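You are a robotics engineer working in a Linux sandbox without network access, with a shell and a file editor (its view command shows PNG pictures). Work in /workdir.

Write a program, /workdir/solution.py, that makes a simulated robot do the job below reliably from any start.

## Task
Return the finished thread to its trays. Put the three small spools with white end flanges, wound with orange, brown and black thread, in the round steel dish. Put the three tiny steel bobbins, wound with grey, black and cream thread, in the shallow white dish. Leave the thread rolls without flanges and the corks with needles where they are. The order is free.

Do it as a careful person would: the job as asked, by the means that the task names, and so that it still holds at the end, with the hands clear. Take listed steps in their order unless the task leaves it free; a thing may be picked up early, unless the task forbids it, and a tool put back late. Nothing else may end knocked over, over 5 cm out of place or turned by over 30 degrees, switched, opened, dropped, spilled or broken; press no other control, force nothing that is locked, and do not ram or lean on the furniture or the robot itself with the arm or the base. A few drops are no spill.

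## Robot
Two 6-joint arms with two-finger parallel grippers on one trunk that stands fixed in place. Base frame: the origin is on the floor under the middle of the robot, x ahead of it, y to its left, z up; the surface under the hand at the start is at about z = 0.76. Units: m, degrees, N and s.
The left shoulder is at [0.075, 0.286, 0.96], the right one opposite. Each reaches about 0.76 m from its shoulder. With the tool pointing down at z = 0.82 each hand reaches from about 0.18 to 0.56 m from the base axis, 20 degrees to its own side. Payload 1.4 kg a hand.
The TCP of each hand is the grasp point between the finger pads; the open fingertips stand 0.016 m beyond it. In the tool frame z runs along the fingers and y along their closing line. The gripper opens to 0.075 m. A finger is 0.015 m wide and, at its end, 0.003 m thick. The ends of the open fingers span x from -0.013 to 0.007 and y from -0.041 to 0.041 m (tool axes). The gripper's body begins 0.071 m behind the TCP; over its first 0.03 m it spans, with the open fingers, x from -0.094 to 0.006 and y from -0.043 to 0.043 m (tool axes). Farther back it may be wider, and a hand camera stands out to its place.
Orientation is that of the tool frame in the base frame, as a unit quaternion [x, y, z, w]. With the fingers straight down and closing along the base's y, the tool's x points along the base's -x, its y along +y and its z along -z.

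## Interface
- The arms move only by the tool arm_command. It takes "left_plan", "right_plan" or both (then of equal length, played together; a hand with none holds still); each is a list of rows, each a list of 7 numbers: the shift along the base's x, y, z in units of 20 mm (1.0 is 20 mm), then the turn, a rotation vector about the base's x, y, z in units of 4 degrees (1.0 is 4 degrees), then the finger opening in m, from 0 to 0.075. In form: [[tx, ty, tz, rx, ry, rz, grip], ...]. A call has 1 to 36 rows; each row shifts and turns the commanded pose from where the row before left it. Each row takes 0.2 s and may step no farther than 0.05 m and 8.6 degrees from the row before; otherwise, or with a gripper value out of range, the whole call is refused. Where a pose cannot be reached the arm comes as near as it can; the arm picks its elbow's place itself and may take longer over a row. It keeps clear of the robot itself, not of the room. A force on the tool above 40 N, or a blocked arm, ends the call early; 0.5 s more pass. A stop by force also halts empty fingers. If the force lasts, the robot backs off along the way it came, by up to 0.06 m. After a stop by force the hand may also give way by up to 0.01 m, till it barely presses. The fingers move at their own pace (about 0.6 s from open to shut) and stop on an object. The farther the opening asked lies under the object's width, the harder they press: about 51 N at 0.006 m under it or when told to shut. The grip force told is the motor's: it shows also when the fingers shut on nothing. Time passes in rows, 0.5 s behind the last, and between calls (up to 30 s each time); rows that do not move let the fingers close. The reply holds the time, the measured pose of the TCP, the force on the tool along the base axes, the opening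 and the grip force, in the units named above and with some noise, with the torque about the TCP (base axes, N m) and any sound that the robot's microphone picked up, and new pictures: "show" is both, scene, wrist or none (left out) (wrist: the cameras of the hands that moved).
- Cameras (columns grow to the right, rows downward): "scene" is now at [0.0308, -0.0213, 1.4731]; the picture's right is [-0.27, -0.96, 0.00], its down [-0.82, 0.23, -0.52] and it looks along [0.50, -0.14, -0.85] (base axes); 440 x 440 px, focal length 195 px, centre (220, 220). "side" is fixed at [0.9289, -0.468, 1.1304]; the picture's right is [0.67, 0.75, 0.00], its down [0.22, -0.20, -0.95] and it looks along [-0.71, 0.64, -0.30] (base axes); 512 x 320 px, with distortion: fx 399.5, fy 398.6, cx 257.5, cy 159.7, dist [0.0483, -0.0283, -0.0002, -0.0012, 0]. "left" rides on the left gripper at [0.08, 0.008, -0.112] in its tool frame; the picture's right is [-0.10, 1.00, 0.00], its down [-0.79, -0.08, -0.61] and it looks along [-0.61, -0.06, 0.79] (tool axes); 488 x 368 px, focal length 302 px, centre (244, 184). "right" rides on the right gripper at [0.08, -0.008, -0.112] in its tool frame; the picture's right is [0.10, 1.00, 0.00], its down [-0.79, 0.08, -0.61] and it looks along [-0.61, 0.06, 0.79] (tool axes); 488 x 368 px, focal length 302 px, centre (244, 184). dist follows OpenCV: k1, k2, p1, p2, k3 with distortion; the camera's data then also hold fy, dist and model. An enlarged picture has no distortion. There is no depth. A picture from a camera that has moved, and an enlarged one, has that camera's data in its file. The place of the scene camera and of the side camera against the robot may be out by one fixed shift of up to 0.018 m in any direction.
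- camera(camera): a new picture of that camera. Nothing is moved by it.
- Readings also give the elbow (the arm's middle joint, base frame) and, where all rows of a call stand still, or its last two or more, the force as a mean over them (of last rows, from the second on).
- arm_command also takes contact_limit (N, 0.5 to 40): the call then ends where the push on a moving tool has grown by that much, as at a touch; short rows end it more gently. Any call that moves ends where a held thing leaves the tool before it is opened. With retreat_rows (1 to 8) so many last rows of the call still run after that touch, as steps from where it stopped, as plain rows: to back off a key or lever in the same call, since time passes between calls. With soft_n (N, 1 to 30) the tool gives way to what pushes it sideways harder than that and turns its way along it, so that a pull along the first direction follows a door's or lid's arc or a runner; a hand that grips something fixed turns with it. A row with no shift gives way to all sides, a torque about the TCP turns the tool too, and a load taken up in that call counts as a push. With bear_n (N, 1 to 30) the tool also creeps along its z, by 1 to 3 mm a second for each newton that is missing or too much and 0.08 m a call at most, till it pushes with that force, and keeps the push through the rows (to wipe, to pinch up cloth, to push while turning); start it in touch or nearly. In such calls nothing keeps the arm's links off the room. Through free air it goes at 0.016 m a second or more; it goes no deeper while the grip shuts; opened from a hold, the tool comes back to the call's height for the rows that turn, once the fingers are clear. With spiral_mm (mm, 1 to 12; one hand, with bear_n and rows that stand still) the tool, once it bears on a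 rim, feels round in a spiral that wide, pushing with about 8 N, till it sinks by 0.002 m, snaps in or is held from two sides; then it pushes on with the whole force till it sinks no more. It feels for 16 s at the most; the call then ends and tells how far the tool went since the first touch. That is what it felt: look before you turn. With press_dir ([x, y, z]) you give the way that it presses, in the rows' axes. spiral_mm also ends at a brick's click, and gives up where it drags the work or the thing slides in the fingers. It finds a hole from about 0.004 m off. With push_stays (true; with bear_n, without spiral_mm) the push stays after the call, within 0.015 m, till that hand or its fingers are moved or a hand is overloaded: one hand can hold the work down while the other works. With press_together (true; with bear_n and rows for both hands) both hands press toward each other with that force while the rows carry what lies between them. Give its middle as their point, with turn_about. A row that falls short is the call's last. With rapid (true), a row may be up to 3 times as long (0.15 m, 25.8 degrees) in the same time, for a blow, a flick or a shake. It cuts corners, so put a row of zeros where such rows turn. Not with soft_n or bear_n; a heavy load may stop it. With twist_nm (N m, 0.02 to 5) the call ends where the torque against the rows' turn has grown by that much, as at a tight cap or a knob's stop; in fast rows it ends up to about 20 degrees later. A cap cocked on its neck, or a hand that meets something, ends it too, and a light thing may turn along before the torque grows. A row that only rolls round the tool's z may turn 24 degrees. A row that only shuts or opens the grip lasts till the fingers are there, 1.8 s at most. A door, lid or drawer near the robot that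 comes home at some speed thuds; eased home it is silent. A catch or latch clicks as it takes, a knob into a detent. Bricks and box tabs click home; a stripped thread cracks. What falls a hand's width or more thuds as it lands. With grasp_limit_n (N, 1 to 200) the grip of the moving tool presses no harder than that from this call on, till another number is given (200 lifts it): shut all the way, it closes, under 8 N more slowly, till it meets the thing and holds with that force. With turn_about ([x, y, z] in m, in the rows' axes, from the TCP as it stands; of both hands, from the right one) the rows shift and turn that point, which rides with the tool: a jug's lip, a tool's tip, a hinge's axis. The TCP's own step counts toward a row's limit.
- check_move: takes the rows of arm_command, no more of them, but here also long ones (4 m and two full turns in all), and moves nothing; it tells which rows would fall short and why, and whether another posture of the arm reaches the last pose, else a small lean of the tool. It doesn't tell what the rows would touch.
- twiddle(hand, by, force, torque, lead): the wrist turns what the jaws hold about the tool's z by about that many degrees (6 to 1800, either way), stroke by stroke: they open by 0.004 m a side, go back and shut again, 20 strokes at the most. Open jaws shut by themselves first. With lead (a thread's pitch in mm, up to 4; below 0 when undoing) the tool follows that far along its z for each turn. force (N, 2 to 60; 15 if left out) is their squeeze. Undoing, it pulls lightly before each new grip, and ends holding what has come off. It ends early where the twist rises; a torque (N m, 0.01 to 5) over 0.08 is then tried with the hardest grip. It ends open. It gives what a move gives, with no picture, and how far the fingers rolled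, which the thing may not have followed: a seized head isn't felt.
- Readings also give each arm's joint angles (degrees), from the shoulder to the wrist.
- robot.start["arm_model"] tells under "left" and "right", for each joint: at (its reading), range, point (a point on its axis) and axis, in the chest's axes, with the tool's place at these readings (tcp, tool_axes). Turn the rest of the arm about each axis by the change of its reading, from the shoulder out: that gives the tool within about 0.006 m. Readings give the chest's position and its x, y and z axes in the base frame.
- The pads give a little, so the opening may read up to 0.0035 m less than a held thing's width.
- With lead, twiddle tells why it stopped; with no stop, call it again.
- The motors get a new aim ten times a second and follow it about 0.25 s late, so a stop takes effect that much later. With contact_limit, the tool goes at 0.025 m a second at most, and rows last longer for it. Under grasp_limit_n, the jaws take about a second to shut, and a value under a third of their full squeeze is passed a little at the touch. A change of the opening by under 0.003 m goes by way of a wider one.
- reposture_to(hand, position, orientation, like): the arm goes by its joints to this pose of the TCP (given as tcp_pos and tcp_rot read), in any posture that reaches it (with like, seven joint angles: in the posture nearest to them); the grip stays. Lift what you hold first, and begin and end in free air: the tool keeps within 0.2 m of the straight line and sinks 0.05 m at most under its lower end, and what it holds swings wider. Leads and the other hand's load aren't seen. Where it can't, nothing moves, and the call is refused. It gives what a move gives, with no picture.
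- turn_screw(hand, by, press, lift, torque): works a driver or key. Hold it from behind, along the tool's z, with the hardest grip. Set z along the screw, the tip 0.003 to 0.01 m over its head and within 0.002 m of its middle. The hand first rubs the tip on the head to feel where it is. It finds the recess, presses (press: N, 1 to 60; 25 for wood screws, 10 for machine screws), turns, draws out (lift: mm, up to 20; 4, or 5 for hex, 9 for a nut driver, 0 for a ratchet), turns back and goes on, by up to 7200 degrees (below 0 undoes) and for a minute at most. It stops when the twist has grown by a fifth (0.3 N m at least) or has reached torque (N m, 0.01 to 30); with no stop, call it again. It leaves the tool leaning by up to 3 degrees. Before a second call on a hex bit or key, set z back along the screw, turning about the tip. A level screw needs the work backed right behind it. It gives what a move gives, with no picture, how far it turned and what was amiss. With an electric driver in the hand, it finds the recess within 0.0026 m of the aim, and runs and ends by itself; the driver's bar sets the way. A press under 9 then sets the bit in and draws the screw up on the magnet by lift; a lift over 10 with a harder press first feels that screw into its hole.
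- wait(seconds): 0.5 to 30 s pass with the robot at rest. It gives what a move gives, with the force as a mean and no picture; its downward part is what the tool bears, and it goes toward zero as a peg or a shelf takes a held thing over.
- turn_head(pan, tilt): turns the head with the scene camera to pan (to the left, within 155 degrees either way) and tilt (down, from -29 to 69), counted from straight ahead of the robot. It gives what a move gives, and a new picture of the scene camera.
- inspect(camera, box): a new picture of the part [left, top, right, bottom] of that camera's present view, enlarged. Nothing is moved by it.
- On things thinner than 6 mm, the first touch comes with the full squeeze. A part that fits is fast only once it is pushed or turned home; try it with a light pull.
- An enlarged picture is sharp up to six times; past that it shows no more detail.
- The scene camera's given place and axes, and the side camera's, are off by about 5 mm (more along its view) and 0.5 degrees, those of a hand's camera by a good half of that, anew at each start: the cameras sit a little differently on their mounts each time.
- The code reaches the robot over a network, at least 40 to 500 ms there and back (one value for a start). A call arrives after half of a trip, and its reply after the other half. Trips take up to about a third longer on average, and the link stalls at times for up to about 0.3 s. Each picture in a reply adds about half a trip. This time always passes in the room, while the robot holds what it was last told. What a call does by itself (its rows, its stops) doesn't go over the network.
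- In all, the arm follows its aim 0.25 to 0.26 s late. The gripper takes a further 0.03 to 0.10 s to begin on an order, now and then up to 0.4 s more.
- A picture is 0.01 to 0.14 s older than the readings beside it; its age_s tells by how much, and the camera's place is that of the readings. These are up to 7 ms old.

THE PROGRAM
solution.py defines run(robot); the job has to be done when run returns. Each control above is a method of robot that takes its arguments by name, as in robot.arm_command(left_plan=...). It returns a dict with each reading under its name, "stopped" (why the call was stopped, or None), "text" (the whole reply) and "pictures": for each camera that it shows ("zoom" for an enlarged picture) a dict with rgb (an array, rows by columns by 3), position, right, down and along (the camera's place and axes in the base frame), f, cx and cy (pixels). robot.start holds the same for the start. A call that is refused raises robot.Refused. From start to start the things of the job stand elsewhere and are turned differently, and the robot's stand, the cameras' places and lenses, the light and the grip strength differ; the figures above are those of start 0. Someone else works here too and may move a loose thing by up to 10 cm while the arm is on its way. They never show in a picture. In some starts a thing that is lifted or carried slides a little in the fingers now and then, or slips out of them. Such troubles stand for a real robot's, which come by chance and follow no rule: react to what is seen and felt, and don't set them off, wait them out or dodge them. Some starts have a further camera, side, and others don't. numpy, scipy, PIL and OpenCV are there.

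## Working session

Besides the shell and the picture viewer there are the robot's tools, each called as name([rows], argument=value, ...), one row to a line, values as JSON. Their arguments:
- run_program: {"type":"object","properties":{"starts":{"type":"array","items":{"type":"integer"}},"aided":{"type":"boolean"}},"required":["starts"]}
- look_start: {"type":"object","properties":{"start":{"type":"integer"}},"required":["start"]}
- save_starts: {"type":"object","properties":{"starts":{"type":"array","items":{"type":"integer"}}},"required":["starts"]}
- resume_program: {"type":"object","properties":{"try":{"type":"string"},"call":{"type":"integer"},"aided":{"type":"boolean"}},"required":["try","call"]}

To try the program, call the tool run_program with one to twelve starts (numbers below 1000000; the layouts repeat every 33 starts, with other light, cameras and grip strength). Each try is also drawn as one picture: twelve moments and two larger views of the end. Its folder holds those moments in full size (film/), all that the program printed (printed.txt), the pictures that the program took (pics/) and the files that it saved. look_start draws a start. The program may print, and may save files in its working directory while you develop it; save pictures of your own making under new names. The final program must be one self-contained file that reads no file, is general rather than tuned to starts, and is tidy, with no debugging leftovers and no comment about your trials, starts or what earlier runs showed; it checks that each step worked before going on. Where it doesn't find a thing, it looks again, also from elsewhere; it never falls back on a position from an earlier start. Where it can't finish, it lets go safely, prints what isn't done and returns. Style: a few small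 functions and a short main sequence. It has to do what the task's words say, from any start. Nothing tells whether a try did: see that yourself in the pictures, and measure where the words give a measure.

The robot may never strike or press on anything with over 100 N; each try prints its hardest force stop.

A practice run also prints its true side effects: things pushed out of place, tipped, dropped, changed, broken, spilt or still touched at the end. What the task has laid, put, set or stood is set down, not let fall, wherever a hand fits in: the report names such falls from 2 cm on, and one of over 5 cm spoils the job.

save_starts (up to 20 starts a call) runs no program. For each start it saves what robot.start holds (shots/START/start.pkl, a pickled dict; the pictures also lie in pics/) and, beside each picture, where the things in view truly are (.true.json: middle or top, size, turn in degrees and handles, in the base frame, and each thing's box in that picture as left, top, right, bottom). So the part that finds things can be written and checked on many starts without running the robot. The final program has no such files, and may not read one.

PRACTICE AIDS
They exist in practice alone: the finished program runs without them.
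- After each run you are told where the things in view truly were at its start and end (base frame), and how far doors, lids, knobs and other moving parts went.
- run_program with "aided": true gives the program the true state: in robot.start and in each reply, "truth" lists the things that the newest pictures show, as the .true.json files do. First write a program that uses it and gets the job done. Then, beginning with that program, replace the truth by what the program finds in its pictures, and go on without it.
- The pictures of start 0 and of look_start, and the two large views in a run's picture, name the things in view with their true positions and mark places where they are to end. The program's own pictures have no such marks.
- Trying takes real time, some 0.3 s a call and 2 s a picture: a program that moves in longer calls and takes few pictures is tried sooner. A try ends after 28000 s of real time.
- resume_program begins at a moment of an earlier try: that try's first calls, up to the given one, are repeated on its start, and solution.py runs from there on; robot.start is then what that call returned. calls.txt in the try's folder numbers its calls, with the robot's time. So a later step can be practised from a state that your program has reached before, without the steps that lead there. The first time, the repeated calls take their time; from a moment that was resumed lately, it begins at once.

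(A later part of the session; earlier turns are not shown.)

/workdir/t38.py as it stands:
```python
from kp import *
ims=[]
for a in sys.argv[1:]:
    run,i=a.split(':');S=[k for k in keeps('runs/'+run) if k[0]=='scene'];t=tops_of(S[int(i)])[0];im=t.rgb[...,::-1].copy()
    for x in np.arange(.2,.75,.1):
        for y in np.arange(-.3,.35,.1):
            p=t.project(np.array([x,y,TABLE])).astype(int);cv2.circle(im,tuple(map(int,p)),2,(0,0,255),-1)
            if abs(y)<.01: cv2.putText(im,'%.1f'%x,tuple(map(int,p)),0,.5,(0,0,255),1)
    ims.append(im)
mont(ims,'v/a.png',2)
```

run_program(starts=[3,7,11,12,13,27,16,21,22,31], aided=true)

```text
start 3: the program ran to its end; ended at 1017 s after 682 calls; force stops 0; side effects: none; picture: runs/017_start3/film.png
truly, at the start (base frame, m): thread spool middle [0.282, 0.047, 0.777], turned -96.0 degrees; bobbin dish middle [0.355, 0.18, 0.781], turned -90.0 degrees; thread spool middle [0.426, 0.052, 0.777], turned -94.0 degrees; thread spool middle [0.361, 0.047, 0.777], turned -96.0 degrees; bobbin middle [0.427, -0.056, 0.77], turned -86.0 degrees; button dish middle [0.49, 0.16, 0.772], turned -90.0 degrees; bobbin middle [0.391, -0.054, 0.77], turned -75.0 degrees; bobbin middle [0.317, -0.036, 0.766], turned 160.0 degrees; sewing needle middle [0.246, -0.061, 0.787], turned 56.0 degrees; sewing needle middle [0.242, -0.052, 0.785], turned 57.0 degrees; sewing needle middle [0.244, -0.066, 0.781], turned 56.0 degrees; sewing needle middle [0.245, -0.058, 0.78], turned 56.0 degrees; sewing needle middle [0.239, -0.071, 0.779], turned 57.0 degrees; sewing needle middle [0.244, -0.048, 0.777], turned 57.0 degrees; sewing needle middle [0.239, -0.062, 0.774], turned 57.0 degrees; sewing needle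 middle [0.243, -0.053, 0.772], turned 57.0 degrees
truly, at the end (base frame, m): thread spool middle [0.282, 0.047, 0.777], turned -95.0 degrees; bobbin dish middle [0.355, 0.18, 0.781], turned -90.0 degrees; thread spool middle [0.38, 0.183, 0.791], turned 103.0 degrees; thread spool middle [0.354, 0.219, 0.791], turned 100.0 degrees; bobbin middle [0.48, 0.147, 0.778], turned -92.0 degrees; button dish middle [0.49, 0.16, 0.772], turned -90.0 degrees; bobbin middle [0.48, 0.169, 0.778], turned 8.0 degrees; bobbin middle [0.503, 0.176, 0.774], turned 158.0 degrees; zip tape middle [0.329, -0.302, 0.762], turned to -0.0 degrees (shut 0.0, open 100.0); two-way coil zip middle [0.387, -0.31, 0.764], turned -90.0 degrees; zip tape middle [0.269, -0.294, 0.761], turned to 0.0 degrees (shut 0.0, open 100.0); stiff leather panel middle [0.37, -0.465, 0.761], turned -92.0 degrees; zip pull middle [0.378, -0.269, 0.768], turned to -0.0 degrees (shut 0.0, open 165.0); fine metal zip middle [0.317, -0.261, 0.764], turned -90.0 degrees; zip tape middle [0.378, -0.271, 0.765], turned to -0.1 degrees (shut 0.0, open 100.0); bag lining middle [0.284, 0.466, 0.775], its own corners [[0.177, 0.585, 0.774], [0.182, 0.353, 0.774], [0.375, 0.352, 0.776], [0.37, 0.585, 0.776]], 100% lying open
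truly, parts that move: zip tape turns from 0 (shut) to 100 (open) degrees: -0 at the start, -0 to -0 on the way, -0 at the end; zip tape turns from 0 (shut) to 100 (open) degrees: 0 at the start, 0 to 0 on the way, 0 at the end; zip pull turns from 0 (shut) to 165 (open) degrees: -0 at the start, -0 to -0 on the way, -0 at the end; zip tape turns from 0 (shut) to 100 (open) degrees: -0 at the start, -0.5 to -0 on the way, -0 at the end; zip tape turns from 0 (shut) to 100 (open) degrees: -0.1 at the start, -0.1 to -0.1 on the way, -0.1 at the end; zip slider slides from 0 (shut) to 176 (open) mm: 0 at the start, 0 to 0 on the way, 0 at the end; zip tape turns from 0 (shut) to 100 (open) degrees: 0.8 at the start, 0.8 to 0.8 on the way, 0.8 at the end; zip tape turns from 0 (shut) to 100 (open) degrees: -0.2 at the start, -0.2 to -0.2 on the way, -0.2 at the end
Looking again: the spool is not where it was
Looking again: the spool is not where it was
Looking again: the spool is not where it was
Looking again: the spool is not where it was
Looking again: the spool is not where it was
Looking again: the spool is not where it was
Looking again: the spool is not where it was
Looking again: the spool is not where it was
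Not done: 2 of 3 spools seen in the steel dish, 0 outside it

start 7: the program ran to its end; ended at 561 s after 273 calls; force stops 0; side effects: none; picture: runs/017_start7/film.png
truly, at the start (base frame, m): thread spool middle [0.332, -0.053, 0.777], turned -96.0 degrees; bobbin dish middle [0.405, 0.08, 0.781], turned -90.0 degrees; thread spool middle [0.476, -0.048, 0.777], turned -94.0 degrees; thread spool middle [0.411, -0.053, 0.777], turned -96.0 degrees; bobbin middle [0.477, -0.156, 0.77], turned -86.0 degrees; button dish middle [0.54, 0.06, 0.772], turned -90.0 degrees; bobbin middle [0.441, -0.154, 0.77], turned -75.0 degrees; bobbin middle [0.378, -0.148, 0.766], turned 92.0 degrees; sewing needle middle [0.296, -0.161, 0.787], turned 56.0 degrees; sewing needle middle [0.294, -0.166, 0.781], turned 56.0 degrees; sewing needle middle [0.291, -0.152, 0.785], turned 57.0 degrees; sewing needle middle [0.289, -0.171, 0.779], turned 57.0 degrees; sewing needle middle [0.295, -0.158, 0.78], turned 56.0 degrees; sewing needle middle [0.289, -0.162, 0.774], turned 57.0 degrees; sewing needle middle [0.294, -0.148, 0.777], turned 57.0 degrees; zip tape middle [0.345, -0.227, 0.762], turned to 0.6 degrees (shut 0.0, open 100.0)
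truly, at the end (base frame, m): thread spool middle [0.383, 0.104, 0.791], turned -27.0 degrees; bobbin dish middle [0.405, 0.08, 0.781], turned -90.0 degrees; thread spool middle [0.398, 0.049, 0.791], turned -103.0 degrees; thread spool middle [0.435, 0.098, 0.791], turned -113.0 degrees; bobbin middle [0.547, 0.037, 0.774], turned -167.0 degrees; button dish middle [0.54, 0.06, 0.772], turned -90.0 degrees; bobbin middle [0.519, 0.037, 0.778], turned 173.0 degrees; bobbin middle [0.561, 0.053, 0.774], turned 107.0 degrees; bag lining middle [0.334, 0.366, 0.775], its own corners [[0.227, 0.485, 0.774], [0.232, 0.253, 0.774], [0.425, 0.252, 0.776], [0.42, 0.485, 0.776]], 100% lying open; felt-covered pressing board middle [0.33, 0.37, 0.767], turned -90.0 degrees; zip tape middle [0.304, -0.361, 0.763], turned to -0.0 degrees (shut 0.0, open 100.0); zip tape middle [0.301, -0.339, 0.762], turned to 0.0 degrees (shut 0.0, open 100.0); zip tape middle [0.319, -0.394, 0.761], turned to 0.0 degrees (shut 0.0, open 100.0); zip pull middle [0.273, -0.391, 0.765], turned to -0.0 degrees (shut 0.0, open 165.0); fine metal zip middle [0.367, -0.361, 0.764], turned -90.0 degrees; zip tape middle [0.362, -0.343, 0.762], turned to -0.0 degrees (shut 0.0, open 100.0)
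truly, parts that move: zip tape turns from 0 (shut) to 100 (open) degrees: 0.6 at the start, -0.5 to 0.8 on the way, -0.2 at the end; zip tape turns from 0 (shut) to 100 (open) degrees: -0 at the start, -0 to -0 on the way, -0 at the end; zip tape turns from 0 (shut) to 100 (open) degrees: 0 at the start, 0 to 0 on the way, 0 at the end; zip tape turns from 0 (shut) to 100 (open) degrees: 0 at the start, 0 to 0 on the way, 0 at the end; zip tape turns from 0 (shut) to 100 (open) degrees: -0 at the start, -0 to -0 on the way, -0 at the end; zip tape turns from 0 (shut) to 100 (open) degrees: -0 at the start, -0 to -0 on the way, -0 at the end; zip tape turns from 0 (shut) to 100 (open) degrees: -0 at the start, -0 to -0 on the way, -0 at the end; zip tape turns from 0 (shut) to 100 (open) degrees: -0.5 at the start, -0.5 to -0.5 on the way, -0.5 at the end
Done: all spools and bobbins are in their dishes

start 11: the program ran to its end; ended at 642 s after 299 calls; force stops 0; side effects: none; picture: runs/017_start11/film.png
truly, at the start (base frame, m): thread spool middle [0.382, -0.003, 0.777], turned -96.0 degrees; bobbin dish middle [0.455, 0.13, 0.781], turned -90.0 degrees; thread spool middle [0.526, 0.002, 0.777], turned -94.0 degrees; thread spool middle [0.461, -0.003, 0.777], turned -96.0 degrees; bobbin middle [0.527, -0.106, 0.77], turned -86.0 degrees; button dish middle [0.59, 0.11, 0.772], turned -90.0 degrees; bobbin middle [0.491, -0.104, 0.77], turned -75.0 degrees; bobbin middle [0.451, -0.064, 0.766], turned -164.0 degrees; sewing needle middle [0.346, -0.111, 0.787], turned 56.0 degrees; sewing needle middle [0.341, -0.102, 0.785], turned 57.0 degrees; sewing needle middle [0.344, -0.116, 0.781], turned 56.0 degrees; sewing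 needle middle [0.339, -0.121, 0.779], turned 57.0 degrees; sewing needle middle [0.345, -0.108, 0.78], turned 56.0 degrees; printed needle cork middle [0.295, -0.111, 0.775], turned 64.0 degrees; sewing needle middle [0.339, -0.112, 0.774], turned 57.0 degrees; sewing needle middle [0.344, -0.098, 0.777], turned 57.0 degrees
truly, at the end (base frame, m): thread spool middle [0.443, 0.163, 0.791], turned -65.0 degrees; bobbin dish middle [0.455, 0.13, 0.781], turned -90.0 degrees; thread spool middle [0.432, 0.099, 0.791], turned -97.0 degrees; thread spool middle [0.487, 0.13, 0.791], turned -155.0 degrees; bobbin middle [0.601, 0.133, 0.779], turned -69.0 degrees; button dish middle [0.59, 0.11, 0.772], turned -90.0 degrees; bobbin middle [0.595, 0.101, 0.779], turned -113.0 degrees; bobbin middle [0.571, 0.113, 0.774], turned -149.0 degrees; bag lining middle [0.384, 0.416, 0.775], its own corners [[0.277, 0.535, 0.774], [0.282, 0.303, 0.774], [0.475, 0.302, 0.776], [0.47, 0.535, 0.776]], 100% lying open; felt-covered pressing board middle [0.38, 0.42, 0.767], turned -90.0 degrees; zip pull middle [0.323, -0.341, 0.765], turned to -0.0 degrees (shut 0.0, open 165.0); zip slider middle [0.312, -0.341, 0.762], slid to -0.0 (shut 0.0, open 0.312); zip tape middle [0.309, -0.342, 0.762], turned to 0.0 degrees (shut 0.0, open 100.0); zip tape middle [0.354, -0.311, 0.763], turned to -0.1 degrees (shut 0.0, open 100.0); zip tape middle [0.369, -0.344, 0.761], turned to 0.0 degrees (shut 0.0, open 100.0); zip tape middle [0.286, -0.309, 0.764], turned to 0.0 degrees (shut 0.0, open 100.0)
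truly, parts that move: zip pull turns from 0 (shut) to 165 (open) degrees: -0 at the start, -0 to -0 on the way, -0 at the end; zip slider slides from 0 (shut) to 312 (open) mm: -0 at the start, -0 to -0 on the way, -0 at the end; zip tape turns from 0 (shut) to 100 (open) degrees: 0 at the start, 0 to 0 on the way, 0 at the end; zip tape turns from 0 (shut) to 100 (open) degrees: 0 at the start, 0 to 0 on the way, 0 at the end; zip tape turns from 0 (shut) to 100 (open) degrees: -0 at the start, -0.1 to -0 on the way, -0.1 at the end; zip tape turns from 0 (shut) to 100 (open) degrees: 0 at the start, 0 to 0 on the way, 0 at the end; zip tape turns from 0 (shut) to 100 (open) degrees: 0 at the start, 0 to 0 on the way, 0 at the end; zip tape turns from 0 (shut) to 100 (open) degrees: -0 at the start, -0 to -0 on the way, -0 at the end
Looking again: the right arm does not get there
Done: all spools and bobbins are in their dishes

start 12: the program ran to its end; ended at 569 s after 273 calls; force stops 0; side effects: none; picture: runs/017_start12/film.png
truly, at the start (base frame, m): thread spool middle [0.382, -0.053, 0.777], turned -96.0 degrees; bobbin dish middle [0.455, 0.08, 0.781], turned -90.0 degrees; thread spool middle [0.526, -0.048, 0.777], turned -94.0 degrees; thread spool middle [0.461, -0.053, 0.777], turned -96.0 degrees; bobbin middle [0.527, -0.156, 0.77], turned -86.0 degrees; button dish middle [0.59, 0.06, 0.772], turned -90.0 degrees; bobbin middle [0.491, -0.154, 0.77], turned -75.0 degrees; bobbin middle [0.404, -0.155, 0.766], turned 98.0 degrees; sewing needle middle [0.346, -0.161, 0.787], turned 56.0 degrees; sewing needle middle [0.341, -0.152, 0.785], turned 57.0 degrees; printed needle cork middle [0.295, -0.161, 0.775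], turned 64.0 degrees; sewing needle middle [0.344, -0.166, 0.781], turned 56.0 degrees; sewing needle middle [0.339, -0.171, 0.779], turned 57.0 degrees; sewing needle middle [0.345, -0.158, 0.78], turned 56.0 degrees; sewing needle middle [0.344, -0.148, 0.777], turned 57.0 degrees; sewing needle middle [0.339, -0.162, 0.774], turned 57.0 degrees
truly, at the end (base frame, m): thread spool middle [0.414, 0.081, 0.791], turned 178.0 degrees; bobbin dish middle [0.455, 0.08, 0.781], turned -90.0 degrees; thread spool middle [0.465, 0.115, 0.791], turned -138.0 degrees; thread spool middle [0.462, 0.051, 0.791], turned -162.0 degrees; bobbin middle [0.585, 0.073, 0.774], turned -159.0 degrees; button dish middle [0.589, 0.058, 0.772], turned -93.0 degrees; bobbin middle [0.567, 0.047, 0.774], turned -152.0 degrees; bobbin middle [0.603, 0.041, 0.774], turned -21.0 degrees; bag lining middle [0.384, 0.366, 0.775], its own corners [[0.277, 0.485, 0.774], [0.282, 0.253, 0.774], [0.475, 0.252, 0.776], [0.47, 0.485, 0.776]], 100% lying open; felt-covered pressing board middle [0.38, 0.37, 0.767], turned -90.0 degrees; zip pull middle [0.323, -0.391, 0.765], turned to -0.0 degrees (shut 0.0, open 165.0); zip tape middle [0.354, -0.361, 0.763], turned to -0.0 degrees (shut 0.0, open 100.0); zip slider middle [0.312, -0.391, 0.762], slid to -0.0 (shut 0.0, open 0.312); zip tape middle [0.309, -0.392, 0.762], turned to 0.0 degrees (shut 0.0, open 100.0); zip tape middle [0.351, -0.339, 0.762], turned to 0.0 degrees (shut 0.0, open 100.0); zip tape middle [0.286, -0.359, 0.764], turned to 0.0 degrees (shut 0.0, open 100.0)
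truly, parts that move: zip pull turns from 0 (shut) to 165 (open) degrees: -0 at the start, -0 to -0 on the way, -0 at the end; zip tape turns from 0 (shut) to 100 (open) degrees: -0 at the start, -0 to -0 on the way, -0 at the end; zip slider slides from 0 (shut) to 312 (open) mm: -0 at the start, -0 to -0 on the way, -0 at the end; zip tape turns from 0 (shut) to 100 (open) degrees: 0 at the start, 0 to 0 on the way, 0 at the end; zip tape turns from 0 (shut) to 100 (open) degrees: 0 at the start, 0 to 0 on the way, 0 at the end; zip tape turns from 0 (shut) to 100 (open) degrees: 0 at the start, 0 to 0 on the way, 0 at the end; zip tape turns from 0 (shut) to 100 (open) degrees: 0 at the start, 0 to 0 on the way, 0 at the end; zip tape turns from 0 (shut) to 100 (open) degrees: -0 at the start, -0 to -0 on the way, -0 at the end
Done: all spools and bobbins are in their dishes

start 13: the program ran to its end; ended at 727 s after 274 calls; force stops 0; side effects: none; picture: runs/017_start13/film.png
truly, at the start (base frame, m): thread spool middle [0.332, -0.003, 0.777], turned -96.0 degrees; bobbin dish middle [0.405, 0.13, 0.781], turned -90.0 degrees; thread spool middle [0.476, 0.002, 0.777], turned -94.0 degrees; thread spool middle [0.411, -0.003, 0.777], turned -96.0 degrees; bobbin middle [0.477, -0.106, 0.77], turned -86.0 degrees; button dish middle [0.54, 0.11, 0.772], turned -90.0 degrees; bobbin middle [0.441, -0.104, 0.77], turned -75.0 degrees; bobbin middle [0.393, -0.1, 0.766], turned -79.0 degrees; sewing needle middle [0.296, -0.111, 0.787], turned 56.0 degrees; sewing needle middle [0.294, -0.116, 0.781], turned 56.0 degrees; sewing needle middle [0.291, -0.102, 0.785], turned 57.0 degrees; sewing needle middle [0.289, -0.121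, 0.779], turned 57.0 degrees; sewing needle middle [0.295, -0.108, 0.78], turned 56.0 degrees; sewing needle middle [0.289, -0.112, 0.774], turned 57.0 degrees; sewing needle middle [0.294, -0.098, 0.777], turned 57.0 degrees; sewing needle middle [0.293, -0.103, 0.772], turned 57.0 degrees
truly, at the end (base frame, m): thread spool middle [0.376, 0.153, 0.791], turned 149.0 degrees; bobbin dish middle [0.405, 0.13, 0.781], turned -90.0 degrees; thread spool middle [0.391, 0.103, 0.791], turned 159.0 degrees; thread spool middle [0.431, 0.153, 0.791], turned -177.0 degrees; bobbin middle [0.551, 0.098, 0.774], turned -24.0 degrees; button dish middle [0.54, 0.11, 0.772], turned -90.0 degrees; bobbin middle [0.519, 0.117, 0.779], turned -158.0 degrees; bobbin middle [0.551, 0.128, 0.774], turned -50.0 degrees; bag lining middle [0.334, 0.416, 0.775], its own corners [[0.227, 0.535, 0.774], [0.232, 0.303, 0.774], [0.425, 0.302, 0.776], [0.42, 0.535, 0.776]], 100% lying open; felt-covered pressing board middle [0.33, 0.42, 0.767], turned -90.0 degrees; zip tape middle [0.319, -0.344, 0.761], turned to 0.0 degrees (shut 0.0, open 100.0); zip pull middle [0.273, -0.341, 0.765], turned to -0.0 degrees (shut 0.0, open 165.0); zip tape middle [0.304, -0.311, 0.763], turned to -0.0 degrees (shut 0.0, open 100.0); zip slider middle [0.262, -0.341, 0.762], slid to -0.0 (shut 0.0, open 0.312); zip tape middle [0.259, -0.342, 0.762], turned to 0.0 degrees (shut 0.0, open 100.0); zip tape middle [0.379, -0.352, 0.762], turned to -0.0 degrees (shut 0.0, open 100.0)
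truly, parts that move: zip tape turns from 0 (shut) to 100 (open) degrees: 0 at the start, 0 to 0 on the way, 0 at the end; zip tape turns from 0 (shut) to 100 (open) degrees: -0 at the start, -0 to -0 on the way, -0 at the end; zip pull turns from 0 (shut) to 165 (open) degrees: -0 at the start, -0 to -0 on the way, -0 at the end; zip tape turns from 0 (shut) to 100 (open) degrees: -0 at the start, -0 to -0 on the way, -0 at the end; zip slider slides from 0 (shut) to 312 (open) mm: -0 at the start, -0 to -0 on the way, -0 at the end; zip tape turns from 0 (shut) to 100 (open) degrees: 0 at the start, -0.2 to 0 on the way, -0.2 at the end; zip tape turns from 0 (shut) to 100 (open) degrees: 0 at the start, 0 to 0 on the way, 0 at the end; zip tape turns from 0 (shut) to 100 (open) degrees: -0 at the start, -0 to -0 on the way, -0 at the end
Done: all spools and bobbins are in their dishes

start 27: the program ran to its end; ended at 683 s after 330 calls; force stops 0; side effects: none; picture: runs/017_start27/film.png
truly, at the start (base frame, m): thread spool middle [0.382, -0.003, 0.777], turned -96.0 degrees; bobbin dish middle [0.455, 0.13, 0.781], turned -90.0 degrees; thread spool middle [0.526, 0.002, 0.777], turned -94.0 degrees; thread spool middle [0.461, -0.003, 0.777], turned -96.0 degrees; bobbin middle [0.527, -0.106, 0.77], turned -86.0 degrees; button dish middle [0.59, 0.11, 0.772], turned -90.0 degrees; bobbin middle [0.491, -0.104, 0.77], turned -75.0 degrees; bobbin middle [0.451, -0.062, 0.766], turned -109.0 degrees; printed needle cork middle [0.295, -0.111, 0.775], turned 64.0 degrees; linen thread roll middle [0.302, -0.062, 0.777], turned -102.0 degrees; sewing needle middle [0.341, -0.102, 0.785], turned 57.0 degrees; sewing needle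 middle [0.346, -0.111, 0.787], turned 56.0 degrees; sewing needle middle [0.344, -0.116, 0.781], turned 56.0 degrees; sewing needle middle [0.339, -0.121, 0.779], turned 57.0 degrees; sewing needle middle [0.345, -0.108, 0.78], turned 56.0 degrees; zip pull middle [0.255, -0.14, 0.765], turned to -0.0 degrees (shut 0.0, open 165.0)
truly, at the end (base frame, m): thread spool middle [0.48, 0.159, 0.791], turned -115.0 degrees; bobbin dish middle [0.455, 0.13, 0.781], turned -90.0 degrees; thread spool middle [0.459, 0.093, 0.791], turned -45.0 degrees; thread spool middle [0.423, 0.125, 0.791], turned 165.0 degrees; bobbin middle [0.569, 0.11, 0.774], turned 20.0 degrees; button dish middle [0.593, 0.107, 0.772], turned -82.0 degrees; bobbin middle [0.617, 0.098, 0.775], turned 15.0 degrees; bobbin middle [0.586, 0.127, 0.774], turned -108.0 degrees; bag lining middle [0.384, 0.416, 0.775], its own corners [[0.277, 0.535, 0.774], [0.282, 0.303, 0.774], [0.475, 0.302, 0.776], [0.47, 0.535, 0.776]], 100% lying open; zip pull middle [0.323, -0.341, 0.765], turned to -0.0 degrees (shut 0.0, open 165.0); zip slider middle [0.312, -0.341, 0.762], slid to -0.0 (shut 0.0, open 0.312); felt-covered pressing board middle [0.38, 0.42, 0.767], turned -90.0 degrees; zip tape middle [0.309, -0.342, 0.762], turned to 0.0 degrees (shut 0.0, open 100.0); zip tape middle [0.369, -0.344, 0.761], turned to 0.0 degrees (shut 0.0, open 100.0); zip tape middle [0.354, -0.311, 0.763], turned to -0.0 degrees (shut 0.0, open 100.0); zip tape middle [0.286, -0.309, 0.764], turned to 0.0 degrees (shut 0.0, open 100.0)
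truly, parts that move: zip pull turns from 0 (shut) to 165 (open) degrees: -0 at the start, -0 to -0 on the way, -0 at the end; zip slider slides from 0 (shut) to 312 (open) mm: -0 at the start, -0 to -0 on the way, -0 at the end; zip tape turns from 0 (shut) to 100 (open) degrees: 0 at the start, 0 to 0 on the way, 0 at the end; zip tape turns from 0 (shut) to 100 (open) degrees: 0 at the start, 0 to 0 on the way, 0 at the end; zip tape turns from 0 (shut) to 100 (open) degrees: -0 at the start, -0 to -0 on the way, -0 at the end; zip tape turns from 0 (shut) to 100 (open) degrees: 0 at the start, 0 to 0 on the way, 0 at the end; zip tape turns from 0 (shut) to 100 (open) degrees: 0 at the start, 0 to 3.6 on the way, 3.6 at the end; zip tape turns from 0 (shut) to 100 (open) degrees: 0 at the start, 0 to 0 on the way, 0 at the end
Looking again: the spool is not where it was
Looking again: the fingers do not get down to the bobbin
Done: all spools and bobbins are in their dishes

start 16: the program ran to its end; ended at 722 s after 321 calls; force stops 0; side effects: none; picture: runs/017_start16/film.png
truly, at the start (base frame, m): thread spool middle [0.382, -0.003, 0.777], turned -96.0 degrees; bobbin dish middle [0.455, 0.13, 0.781], turned -90.0 degrees; thread spool middle [0.526, 0.002, 0.777], turned -94.0 degrees; thread spool middle [0.461, -0.003, 0.777], turned -96.0 degrees; bobbin middle [0.527, -0.106, 0.77], turned -86.0 degrees; button dish middle [0.59, 0.11, 0.772], turned -90.0 degrees; bobbin middle [0.491, -0.104, 0.77], turned -75.0 degrees; bobbin middle [0.446, -0.107, 0.766], turned 154.0 degrees; printed needle cork middle [0.295, -0.111, 0.775], turned 64.0 degrees; linen thread roll middle [0.302, -0.062, 0.777], turned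 -102.0 degrees; sewing needle middle [0.341, -0.102, 0.785], turned 57.0 degrees; sewing needle middle [0.346, -0.111, 0.787], turned 56.0 degrees; sewing needle middle [0.344, -0.116, 0.781], turned 56.0 degrees; sewing needle middle [0.339, -0.121, 0.779], turned 57.0 degrees; sewing needle middle [0.345, -0.108, 0.78], turned 56.0 degrees; zip pull middle [0.255, -0.14, 0.765], turned to -0.0 degrees (shut 0.0, open 165.0)
truly, at the end (base frame, m): thread spool middle [0.448, 0.09, 0.791], turned -97.0 degrees; bobbin dish middle [0.455, 0.13, 0.781], turned -90.0 degrees; thread spool middle [0.455, 0.166, 0.791], turned 157.0 degrees; thread spool middle [0.49, 0.125, 0.791], turned 70.0 degrees; bobbin middle [0.607, 0.132, 0.778], turned 126.0 degrees; button dish middle [0.59, 0.11, 0.772], turned -90.0 degrees; bobbin middle [0.568, 0.096, 0.778], turned 90.0 degrees; bobbin middle [0.599, 0.09, 0.774], turned 15.0 degrees; zip pull middle [0.323, -0.341, 0.765], turned to -0.0 degrees (shut 0.0, open 165.0); bag lining middle [0.384, 0.416, 0.775], its own corners [[0.277, 0.535, 0.774], [0.282, 0.303, 0.774], [0.475, 0.302, 0.776], [0.47, 0.535, 0.776]], 100% lying open; zip slider middle [0.312, -0.341, 0.762], slid to 0.0 (shut 0.0, open 0.312); zip tape middle [0.309, -0.342, 0.762], turned to 0.0 degrees (shut 0.0, open 100.0); zip tape middle [0.369, -0.344, 0.761], turned to 0.0 degrees (shut 0.0, open 100.0); felt-covered pressing board middle [0.38, 0.42, 0.767], turned -90.0 degrees; zip tape middle [0.354, -0.311, 0.763], turned to -0.1 degrees (shut 0.0, open 100.0); zip tape middle [0.286, -0.309, 0.764], turned to 0.0 degrees (shut 0.0, open 100.0)
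truly, parts that move: zip pull turns from 0 (shut) to 165 (open) degrees: -0 at the start, -0 to -0 on the way, -0 at the end; zip slider slides from 0 (shut) to 312 (open) mm: -0 at the start, -0 to -0 on the way, 0 at the end; zip tape turns from 0 (shut) to 100 (open) degrees: 0 at the start, 0 to 0 on the way, 0 at the end; zip tape turns from 0 (shut) to 100 (open) degrees: 0 at the start, 0 to 0 on the way, 0 at the end; zip tape turns from 0 (shut) to 100 (open) degrees: -0 at the start, -0.1 to -0 on the way, -0.1 at the end; zip tape turns from 0 (shut) to 100 (open) degrees: 0 at the start, 0 to 0 on the way, 0 at the end; zip tape turns from 0 (shut) to 100 (open) degrees: 0 at the start, 0 to 0 on the way, 0 at the end; zip tape turns from 0 (shut) to 100 (open) degrees: -0 at the start, -0 to -0 on the way, -0 at the end
Looking again: the spool is not where it was
Looking again: the right arm does not get there
Done: all spools and bobbins are in their dishes

start 21: the program ran to its end; ended at 542 s after 273 calls; force stops 0; side effects: thread grey twin was pushed out of place; picture: runs/017_start21/film.png
truly, at the start (base frame, m): thread spool middle [0.382, -0.003, 0.777], turned -96.0 degrees; bobbin dish middle [0.455, 0.13, 0.781], turned -90.0 degrees; thread spool middle [0.526, 0.002, 0.777], turned -94.0 degrees; thread spool middle [0.461, -0.003, 0.777], turned -96.0 degrees; bobbin middle [0.527, -0.106, 0.77], turned -86.0 degrees; button dish middle [0.59, 0.11, 0.772], turned -90.0 degrees; bobbin middle [0.491, -0.104, 0.77], turned -75.0 degrees; bobbin middle [0.423, -0.101, 0.766], turned 13.0 degrees; sewing needle middle [0.346, -0.111, 0.787], turned 56.0 degrees; sewing needle middle [0.341, -0.102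, 0.785], turned 57.0 degrees; sewing needle middle [0.344, -0.116, 0.781], turned 56.0 degrees; sewing needle middle [0.339, -0.121, 0.779], turned 57.0 degrees; sewing needle middle [0.345, -0.108, 0.78], turned 56.0 degrees; sewing needle middle [0.344, -0.098, 0.777], turned 57.0 degrees; printed needle cork middle [0.295, -0.111, 0.775], turned 64.0 degrees; sewing needle middle [0.339, -0.112, 0.774], turned 57.0 degrees
truly, at the end (base frame, m): thread spool middle [0.433, 0.102, 0.791], turned -133.0 degrees; bobbin dish middle [0.455, 0.13, 0.781], turned -90.0 degrees; thread spool middle [0.446, 0.165, 0.791], turned -120.0 degrees; thread spool middle [0.487, 0.116, 0.791], turned -105.0 degrees; bobbin middle [0.585, 0.108, 0.774], turned 122.0 degrees; button dish middle [0.587, 0.111, 0.772], turned -95.0 degrees; bobbin middle [0.573, 0.132, 0.779], turned 127.0 degrees; bobbin middle [0.602, 0.095, 0.774], turned 118.0 degrees; bag lining middle [0.384, 0.416, 0.775], its own corners [[0.277, 0.535, 0.774], [0.282, 0.303, 0.774], [0.475, 0.302, 0.776], [0.47, 0.535, 0.776]], 100% lying open; zip pull middle [0.323, -0.341, 0.765], turned to -0.0 degrees (shut 0.0, open 165.0); zip slider middle [0.312, -0.341, 0.762], slid to -0.0 (shut 0.0, open 0.312); zip tape middle [0.309, -0.342, 0.762], turned to 0.0 degrees (shut 0.0, open 100.0); felt-covered pressing board middle [0.38, 0.42, 0.767], turned -90.0 degrees; zip tape middle [0.369, -0.344, 0.761], turned to 0.0 degrees (shut 0.0, open 100.0); zip tape middle [0.354, -0.311, 0.763], turned to -0.0 degrees (shut 0.0, open 100.0); zip tape middle [0.286, -0.309, 0.764], turned to 0.0 degrees (shut 0.0, open 100.0)
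truly, parts that move: zip pull turns from 0 (shut) to 165 (open) degrees: -0 at the start, -0 to -0 on the way, -0 at the end; zip slider slides from 0 (shut) to 312 (open) mm: -0 at the start, -0 to -0 on the way, -0 at the end; zip tape turns from 0 (shut) to 100 (open) degrees: 0 at the start, 0 to 0 on the way, 0 at the end; zip tape turns from 0 (shut) to 100 (open) degrees: 0 at the start, 0 to 0 on the way, 0 at the end; zip tape turns from 0 (shut) to 100 (open) degrees: -0 at the start, -0 to -0 on the way, -0 at the end; zip tape turns from 0 (shut) to 100 (open) degrees: 0 at the start, 0 to 0 on the way, 0 at the end; zip tape turns from 0 (shut) to 100 (open) degrees: 0 at the start, 0 to 0 on the way, 0 at the end; zip tape turns from 0 (shut) to 100 (open) degrees: -0 at the start, -0 to -0 on the way, -0 at the end
Done: all spools and bobbins are in their dishes

start 22: the program ran to its end; ended at 648 s after 299 calls; force stops 0; side effects: none; picture: runs/017_start22/film.png
truly, at the start (base frame, m): thread spool middle [0.382, -0.003, 0.777], turned -96.0 degrees; bobbin dish middle [0.455, 0.13, 0.781], turned -90.0 degrees; thread spool middle [0.526, 0.002, 0.777], turned -94.0 degrees; thread spool middle [0.461, -0.003, 0.777], turned -96.0 degrees; bobbin middle [0.527, -0.106, 0.77], turned -86.0 degrees; button dish middle [0.59, 0.11, 0.772], turned -90.0 degrees; bobbin middle [0.491, -0.104, 0.77], turned -75.0 degrees; bobbin middle [0.423, -0.087, 0.766], turned -14.0 degrees; sewing needle middle [0.346, -0.111, 0.787], turned 56.0 degrees; sewing needle middle [0.341, -0.102, 0.785], turned 57.0 degrees; sewing needle middle [0.344, -0.116, 0.781], turned 56.0 degrees; sewing needle middle [0.339, -0.121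, 0.779], turned 57.0 degrees; printed needle cork middle [0.295, -0.111, 0.775], turned 64.0 degrees; sewing needle middle [0.345, -0.108, 0.78], turned 56.0 degrees; zip pull middle [0.262, -0.171, 0.765], turned to -0.0 degrees (shut 0.0, open 165.0); sewing needle middle [0.339, -0.112, 0.774], turned 57.0 degrees
truly, at the end (base frame, m): thread spool middle [0.42, 0.109, 0.791], turned -153.0 degrees; bobbin dish middle [0.455, 0.13, 0.781], turned -90.0 degrees; thread spool middle [0.454, 0.164, 0.791], turned -143.0 degrees; thread spool middle [0.478, 0.107, 0.791], turned 156.0 degrees; bobbin middle [0.606, 0.126, 0.778], turned -75.0 degrees; button dish middle [0.59, 0.11, 0.772], turned -90.0 degrees; bobbin middle [0.592, 0.094, 0.779], turned -53.0 degrees; bobbin middle [0.569, 0.115, 0.774], turned 20.0 degrees; bag lining middle [0.384, 0.416, 0.775], its own corners [[0.277, 0.535, 0.774], [0.282, 0.303, 0.774], [0.475, 0.302, 0.776], [0.47, 0.535, 0.776]], 100% lying open; zip pull middle [0.323, -0.341, 0.765], turned to -0.0 degrees (shut 0.0, open 165.0); felt-covered pressing board middle [0.38, 0.42, 0.767], turned -90.0 degrees; zip slider middle [0.312, -0.341, 0.762], slid to -0.0 (shut 0.0, open 0.312); zip tape middle [0.309, -0.342, 0.762], turned to 0.0 degrees (shut 0.0, open 100.0); zip tape middle [0.369, -0.344, 0.761], turned to 0.0 degrees (shut 0.0, open 100.0); zip tape middle [0.354, -0.311, 0.763], turned to -0.0 degrees (shut 0.0, open 100.0); zip tape middle [0.286, -0.309, 0.764], turned to 0.0 degrees (shut 0.0, open 100.0)
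truly, parts that move: zip pull turns from 0 (shut) to 165 (open) degrees: -0 at the start, -0 to -0 on the way, -0 at the end; zip slider slides from 0 (shut) to 312 (open) mm: -0 at the start, -0 to -0 on the way, -0 at the end; zip tape turns from 0 (shut) to 100 (open) degrees: 0 at the start, 0 to 0 on the way, 0 at the end; zip tape turns from 0 (shut) to 100 (open) degrees: 0 at the start, 0 to 0 on the way, 0 at the end; zip tape turns from 0 (shut) to 100 (open) degrees: -0 at the start, -0 to -0 on the way, -0 at the end; zip tape turns from 0 (shut) to 100 (open) degrees: 0 at the start, 0 to 0 on the way, 0 at the end; zip tape turns from 0 (shut) to 100 (open) degrees: 0 at the start, -0.5 to 0 on the way, -0.2 at the end; zip tape turns from 0 (shut) to 100 (open) degrees: 0 at the start, 0 to 0 on the way, 0 at the end
Looking again: the spool is not where it was
Done: all spools and bobbins are in their dishes

start 31: the program ran to its end; ended at 789 s after 394 calls; force stops 0; side effects: none; picture: runs/017_start31/film.png
truly, at the start (base frame, m): thread spool middle [0.382, -0.003, 0.777], turned -96.0 degrees; bobbin dish middle [0.455, 0.13, 0.781], turned -90.0 degrees; thread spool middle [0.526, 0.002, 0.777], turned -94.0 degrees; thread spool middle [0.461, -0.003, 0.777], turned -96.0 degrees; bobbin middle [0.527, -0.106, 0.77], turned -86.0 degrees; button dish middle [0.59, 0.11, 0.772], turned -90.0 degrees; bobbin middle [0.491, -0.104, 0.77], turned -75.0 degrees; bobbin middle [0.413, -0.099, 0.766], turned -136.0 degrees; sewing needle middle [0.346, -0.111, 0.787], turned 56.0 degrees; sewing needle middle [0.341, -0.102, 0.785], turned 57.0 degrees; sewing needle middle [0.344, -0.116, 0.781], turned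 56.0 degrees; sewing needle middle [0.339, -0.121, 0.779], turned 57.0 degrees; sewing needle middle [0.345, -0.108, 0.78], turned 56.0 degrees; printed needle cork middle [0.295, -0.111, 0.775], turned 64.0 degrees; sewing needle middle [0.339, -0.112, 0.774], turned 57.0 degrees; sewing needle middle [0.344, -0.098, 0.777], turned 57.0 degrees
truly, at the end (base frame, m): thread spool middle [0.481, 0.159, 0.791], turned -124.0 degrees; bobbin dish middle [0.455, 0.13, 0.781], turned -90.0 degrees; thread spool middle [0.42, 0.137, 0.791], turned -49.0 degrees; thread spool middle [0.47, 0.105, 0.791], turned 157.0 degrees; bobbin middle [0.588, 0.108, 0.774], turned 173.0 degrees; button dish middle [0.59, 0.11, 0.772], turned -90.0 degrees; bobbin middle [0.619, 0.117, 0.778], turned 166.0 degrees; bobbin middle [0.584, 0.084, 0.778], turned -36.0 degrees; zip pull middle [0.323, -0.341, 0.765], turned to -0.0 degrees (shut 0.0, open 165.0); zip slider middle [0.312, -0.341, 0.762], slid to -0.0 (shut 0.0, open 0.312); zip tape middle [0.309, -0.342, 0.762], turned to 0.0 degrees (shut 0.0, open 100.0); zip tape middle [0.369, -0.344, 0.761], turned to 0.0 degrees (shut 0.0, open 100.0); bag lining middle [0.384, 0.416, 0.775], its own corners [[0.277, 0.535, 0.774], [0.282, 0.303, 0.774], [0.475, 0.302, 0.776], [0.47, 0.535, 0.776]], 100% lying open; zip tape middle [0.354, -0.311, 0.763], turned to -0.1 degrees (shut 0.0, open 100.0); zip tape middle [0.286, -0.309, 0.764], turned to 0.0 degrees (shut 0.0, open 100.0); felt-covered pressing board middle [0.38, 0.42, 0.767], turned -90.0 degrees
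truly, parts that move: zip pull turns from 0 (shut) to 165 (open) degrees: -0 at the start, -0 to -0 on the way, -0 at the end; zip slider slides from 0 (shut) to 312 (open) mm: -0 at the start, -0 to -0 on the way, -0 at the end; zip tape turns from 0 (shut) to 100 (open) degrees: 0 at the start, 0 to 0 on the way, 0 at the end; zip tape turns from 0 (shut) to 100 (open) degrees: 0 at the start, 0 to 0 on the way, 0 at the end; zip tape turns from 0 (shut) to 100 (open) degrees: -0 at the start, -0.1 to -0 on the way, -0.1 at the end; zip tape turns from 0 (shut) to 100 (open) degrees: 0 at the start, 0 to 0 on the way, 0 at the end; zip tape turns from 0 (shut) to 100 (open) degrees: 0 at the start, -0.5 to 0 on the way, -0.5 at the end; zip tape turns from 0 (shut) to 100 (open) degrees: 0 at the start, 0 to 0 on the way, 0 at the end
Looking again: the right arm does not get there
Looking again: the bobbin is not where it was
Looking again: the right arm does not get there
Done: all spools and bobbins are in their dishes
```

```bash
cd /workdir; cat > tr.sh <<'E'
for r in "$@"; do echo == $r; grep -v "shift z13[0-9] \[0. 0. 0" runs/$r/dev.txt | grep -v SCENE | grep -B${B:-3} TROUBLE | cut -c1-${W:-200}; done
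E
bash tr.sh 017_start3 017_start27 017_start16 017_start22 017_start31 017_start11; grep SCENE runs/017_start3/dev.txt | head -1
```

```text
== 017_start3
[22 21s] GRASP left [281.6  50.8  22.  -98.6  -0.    1.4] open 66 cost 1.8
[25 49s]   look [60, 47, 60] off [0. 0. 0.] skew [0. 0. 0.] at [281.6  49.3  92.3 -98.6   0.2   1.2]
[25 49s]   fit spool [-6.6 -5.6  4.7] 0.28 0.25
[25 49s] TROUBLE the spool is not where it was
--
[269 524s]   shift z129 [0. 0. 0.] F [-0.5, -0.3, -0.8]
[272 549s]   look [46, 41, 34] off [0. 0. 0.] skew [0. 0. 0.] at [278.1  47.4  90.9  78.1  -0.4  -2.2]
[272 549s]   fit spool [ 12.8 -13.1   3.8] 0.33 0.20
[272 549s] TROUBLE the spool is not where it was
--
[292 565s] GRASP right [278.5  47.2  21.9  83.2   0.1  -3.3] open 65 cost 5.1
[295 592s]   look [40, 29, 29] off [0. 0. 0.] skew [0. 0. 0.] at [278.2  46.7  89.   83.3   0.1  -3.2]
[295 592s]   fit spool [  8.  -12.7   4.8] 0.33 0.30
[295 592s] TROUBLE the spool is not where it was
--
[333 624s]   shift z129 [0. 0. 0.] F [-2.4, 0.4, -1.7]
[336 649s]   look [53, 57, 81] off [ 6.5 15.6  9.5] skew [ 1.5  0.6 -3.4] at [ 286.8   61.4  101.7 -107.3   -6.2  -13.1]
[336 649s]   fit spool [2.9 2.6 0.2] 0.28 0.07
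[336 649s] TROUBLE the spool is not where it was
--
[374 681s] GRASP right [278.8  47.5  21.9  76.8  -0.1  -1.9] open 71 cost 8.7
[377 705s]   look [47, 46, 35] off [0. 0. 0.] skew [0. 0. 0.] at [278.7  48.   91.6  76.9  -0.   -1.9]
[377 705s]   fit spool [  7.6 -13.3   4.8] 0.31 0.21
[377 705s] TROUBLE the spool is not where it was
--
[451 768s] GRASP left [265.2  20.3  24.8 -96.2 -10.1   4.1] open 75 cost 4.7
[454 795s]   look [40, 39, 51] off [ 6.5 15.6  9.5] skew [ 1.5  0.6 -3.4] at [270.4  18.4  94.7 -96.3 -10.5   4.1]
[454 795s]   fit spool [-3.3  6.8 -1. ] 0.32 0.20
[454 795s] TROUBLE the spool is not where it was
--
[530 876s] NOTE None ["left hand out of reach, approached as far as the arm can: row 1 (row 1: the arm would meet the robot's body; short by 0.006 m and 0.0 degrees)"]
[531 877s]   look [87, 91, 102] off [ 5.4  8.3 -2.4] skew [ 1.4  1.1 -3.6] at [ 208.4  -18.6  109.  -100.6   -1.8   -1.4]
[531 877s]   fit spool [-3.   1.2  0.1] 0.33 0.08
[531 877s] TROUBLE the spool is not where it was
--
[605 936s] GRASP left [206.2  53.1  22.1   1.4   0.1   2.8] open 62 cost 2.7
[608 958s]   look [76, 78, 75] off [-5.4 10.  -5.4] skew [ 0.  -1.9 -2.8] at [193.8  55.7  88.    2.1  -1.   -0. ]
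[608 958s]   fit spool [-6.9 -2.4  0.3] 0.18 0.10
[608 958s] TROUBLE the spool is not where it was
== 017_start27
[25 48s]   fit spool [1.6 2.6 0.4] 0.36 0.29
[27 53s]   look [76, 99, 108] off [-8.3  6.2 -0.3] skew [1.  1.1 4.9] at [379.2   2.   63.8 -96.3   0.4 -20.9]
[27 53s]   fit spool [-1.1  0.  -0. ] 0.30 0.26
[27 53s] TROUBLE the spool is not where it was
--
[179 378s]   fit bobbin [-2.2 -0.5  0. ] 0.88 0.61
[180 382s]   shift z39 [1.1 0.2 2. ] F [-4.2, 3.8, -0.5]
[182 387s]   shift z18 [ 2.4 -2.1  9.1] F [-7.3, 5.9, 4.1]
[182 387s] TROUBLE the fingers do not get down to the bobbin
== 017_start16
[22 21s] GRASP left [381.2  -7.3  21.8 -96.5  -0.   -5.3] open 65 cost 2.1
[25 50s]   look [94, 90, 91] off [-2.3  2.5 -2.1] skew [1.  1.  2.5] at [378.5  -5.5  93.2 -94.2  -0.9  -5. ]
[25 50s]   fit spool [1.1 0.2 0.3] 0.31 0.20
[25 50s] TROUBLE the spool is not where it was
--
[224 528s]   shift z78 [-1.4 -1.5 -1.7] F [-8.5, -2.0, -0.2]
[225 530s] NOTE None ['right hand out of reach, approached as far as the arm can: row 5 (row 5: joint 4 at its end (1 is at the shoulder); short by 0.009 m and 6.0 degrees)']
[226 531s] NOTE None ['right hand out of reach, approached as far as the arm can: row 1 (row 1: joint 4 at its end (1 is at the shoulder); short by 0.003 m and 3.0 degrees)']
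[226 531s] TROUBLE the right arm does not get there
== 017_start22
[106 215s] GRASP left [530.    5.1  20.8  -3.7  -4.8 -27.6] open 51 cost 1.2
[109 239s]   look [75, 49, 50] off [ 6.  -2.6  9. ] skew [0.5 1.9 0.5] at [531.5   6.5  91.1  -3.6  -4.7 -27.9]
[109 239s]   fit spool [  9.1 -12.5  -1.2] 0.17 0.04
[109 239s] TROUBLE the spool is not where it was
== 017_start31
[196 460s]   shift z78 [-1.  -0.3 -2. ] F [5.4, 1.3, 0.7]
[197 461s] NOTE None ['right hand out of reach, approached as far as the arm can: row 5 (row 5: joint 4 at its end (1 is at the shoulder); short by 0.009 m and 6.0 degrees)']
[198 462s] NOTE None ['right hand out of reach, approached as far as the arm can: row 1 (row 1: joint 4 at its end (1 is at the shoulder); short by 0.003 m and 3.0 degrees)']
[198 462s] TROUBLE the right arm does not get there
--
[254 571s]   fit bobbin [-0.6  0.2  0.3] 0.63 0.55
[256 576s]   look [96, 84, 122] off [-0.8  6.6 -2. ] skew [ 4.1 -0.  -0.7] at [404.1 -97.7  61.7 -51.1   1.2 -21.1]
[256 576s]   fit bobbin [-1.7 -1.7  0.1] 0.38 0.13
[256 576s] TROUBLE the bobbin is not where it was
--
[304 661s] RELEASE white dish [565.   94.2  38.4 -64.5  36.8   2.4] cost 3.4
[305 666s]   shift z83 [ 0.3  0.3 -0.5] F [2.2, 1.3, 0.7]
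[306 668s] NOTE None ['right hand out of reach, approached as far as the arm can: row 7 (row 7: joint 4 at its end (1 is at the shoulder); short by 0.006 m and 3.0 degrees)']
[307 670s] TROUBLE the right arm does not get there
== 017_start11
[244 543s] RELEASE white dish [588.5 122.3  33.3 117.7 -48.  -17.9] cost 4.8
[245 548s]   shift z78 [ 0.1  0.5 -4. ] F [2.2, 0.8, -0.9]
[246 555s] NOTE None ['right hand out of reach, approached as far as the arm can: row 31 (row 31: the arm is stretched; short by 0.01 m and 3.0 degrees)']
[247 557s] TROUBLE the right arm does not get there
[22 21s] SCENE (40, 58) st[353.1 184.3  21. ]U 0.51 | wh[490.4 163.3  12. ]U 0.81 | sp[359.   49.7  17. ]173/0 21.25 | sp[424.8  54.9  17. ]175/0 12.33 | sp[281.3  48.9  17. ]171/0 9.08 | bo[425.1 -54.4  10.4]2/0 11.15 | bo[389.2 -52.2  10.4]14/0 10.03 | bo[314.6 -34.1   5.5]U 8.39
```

```bash
cd /workdir && python t38.py 017_start21:0 017_start21:6; grep -E "GRASP|RELEASE|NOTE" runs/017_start21/dev.txt | cut -c1-200
```

```text
[3 10s] NOTE None ['right hand out of reach, approached as far as the arm can: row 7 (row 7: joint 4 at its end (1 is at the shoulder); short by 0.008 m and 1.0 degrees)']
[22 18s] GRASP right [381.6  -7.7  22.   84.3   0.    0.1] open 64 cost 1.9
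[33 64s] RELEASE steel dish [425.9  96.3  39.4  47.    0.4 -26. ] cost 0.8
[64 110s] GRASP left [457.3  -4.3  21.3  -6.1  -4.6 -14.5] open 51 cost 0.7
[75 152s] RELEASE steel dish [482.9 115.7  39.8 -15.3  -0.9  -9.5] cost 2.3
[106 195s] GRASP left [522.    0.9  21.2  -4.   -5.6 -26.5] open 51 cost 1.1
[117 236s] RELEASE steel dish [439.5 163.   42.4 -25.3   0.9 -20.5] cost 1.0
[148 279s] GRASP left [ 423.  -102.1   19.6   66.3   -1.6   17. ] open 40 cost 4.8
[158 319s] RELEASE white dish [589.2 126.8  33.5  93.6 -13.1  13. ] cost 0.6
[189 365s] GRASP right [ 491.3 -108.9   17.9  105.    -0.2   -2.4] open 28 cost 0.5
[200 409s] RELEASE white dish [566.5 102.7  33.8 -70.7  36.9   7.9] cost 2.3
[233 461s] GRASP right [ 387.9 -149.2   18.    15.8    0.    -0.2] open 38 cost 3.1
[242 495s] RELEASE white dish [564.   98.8  37.3 -61.9  36.7  -0.4] cost 3.1
```

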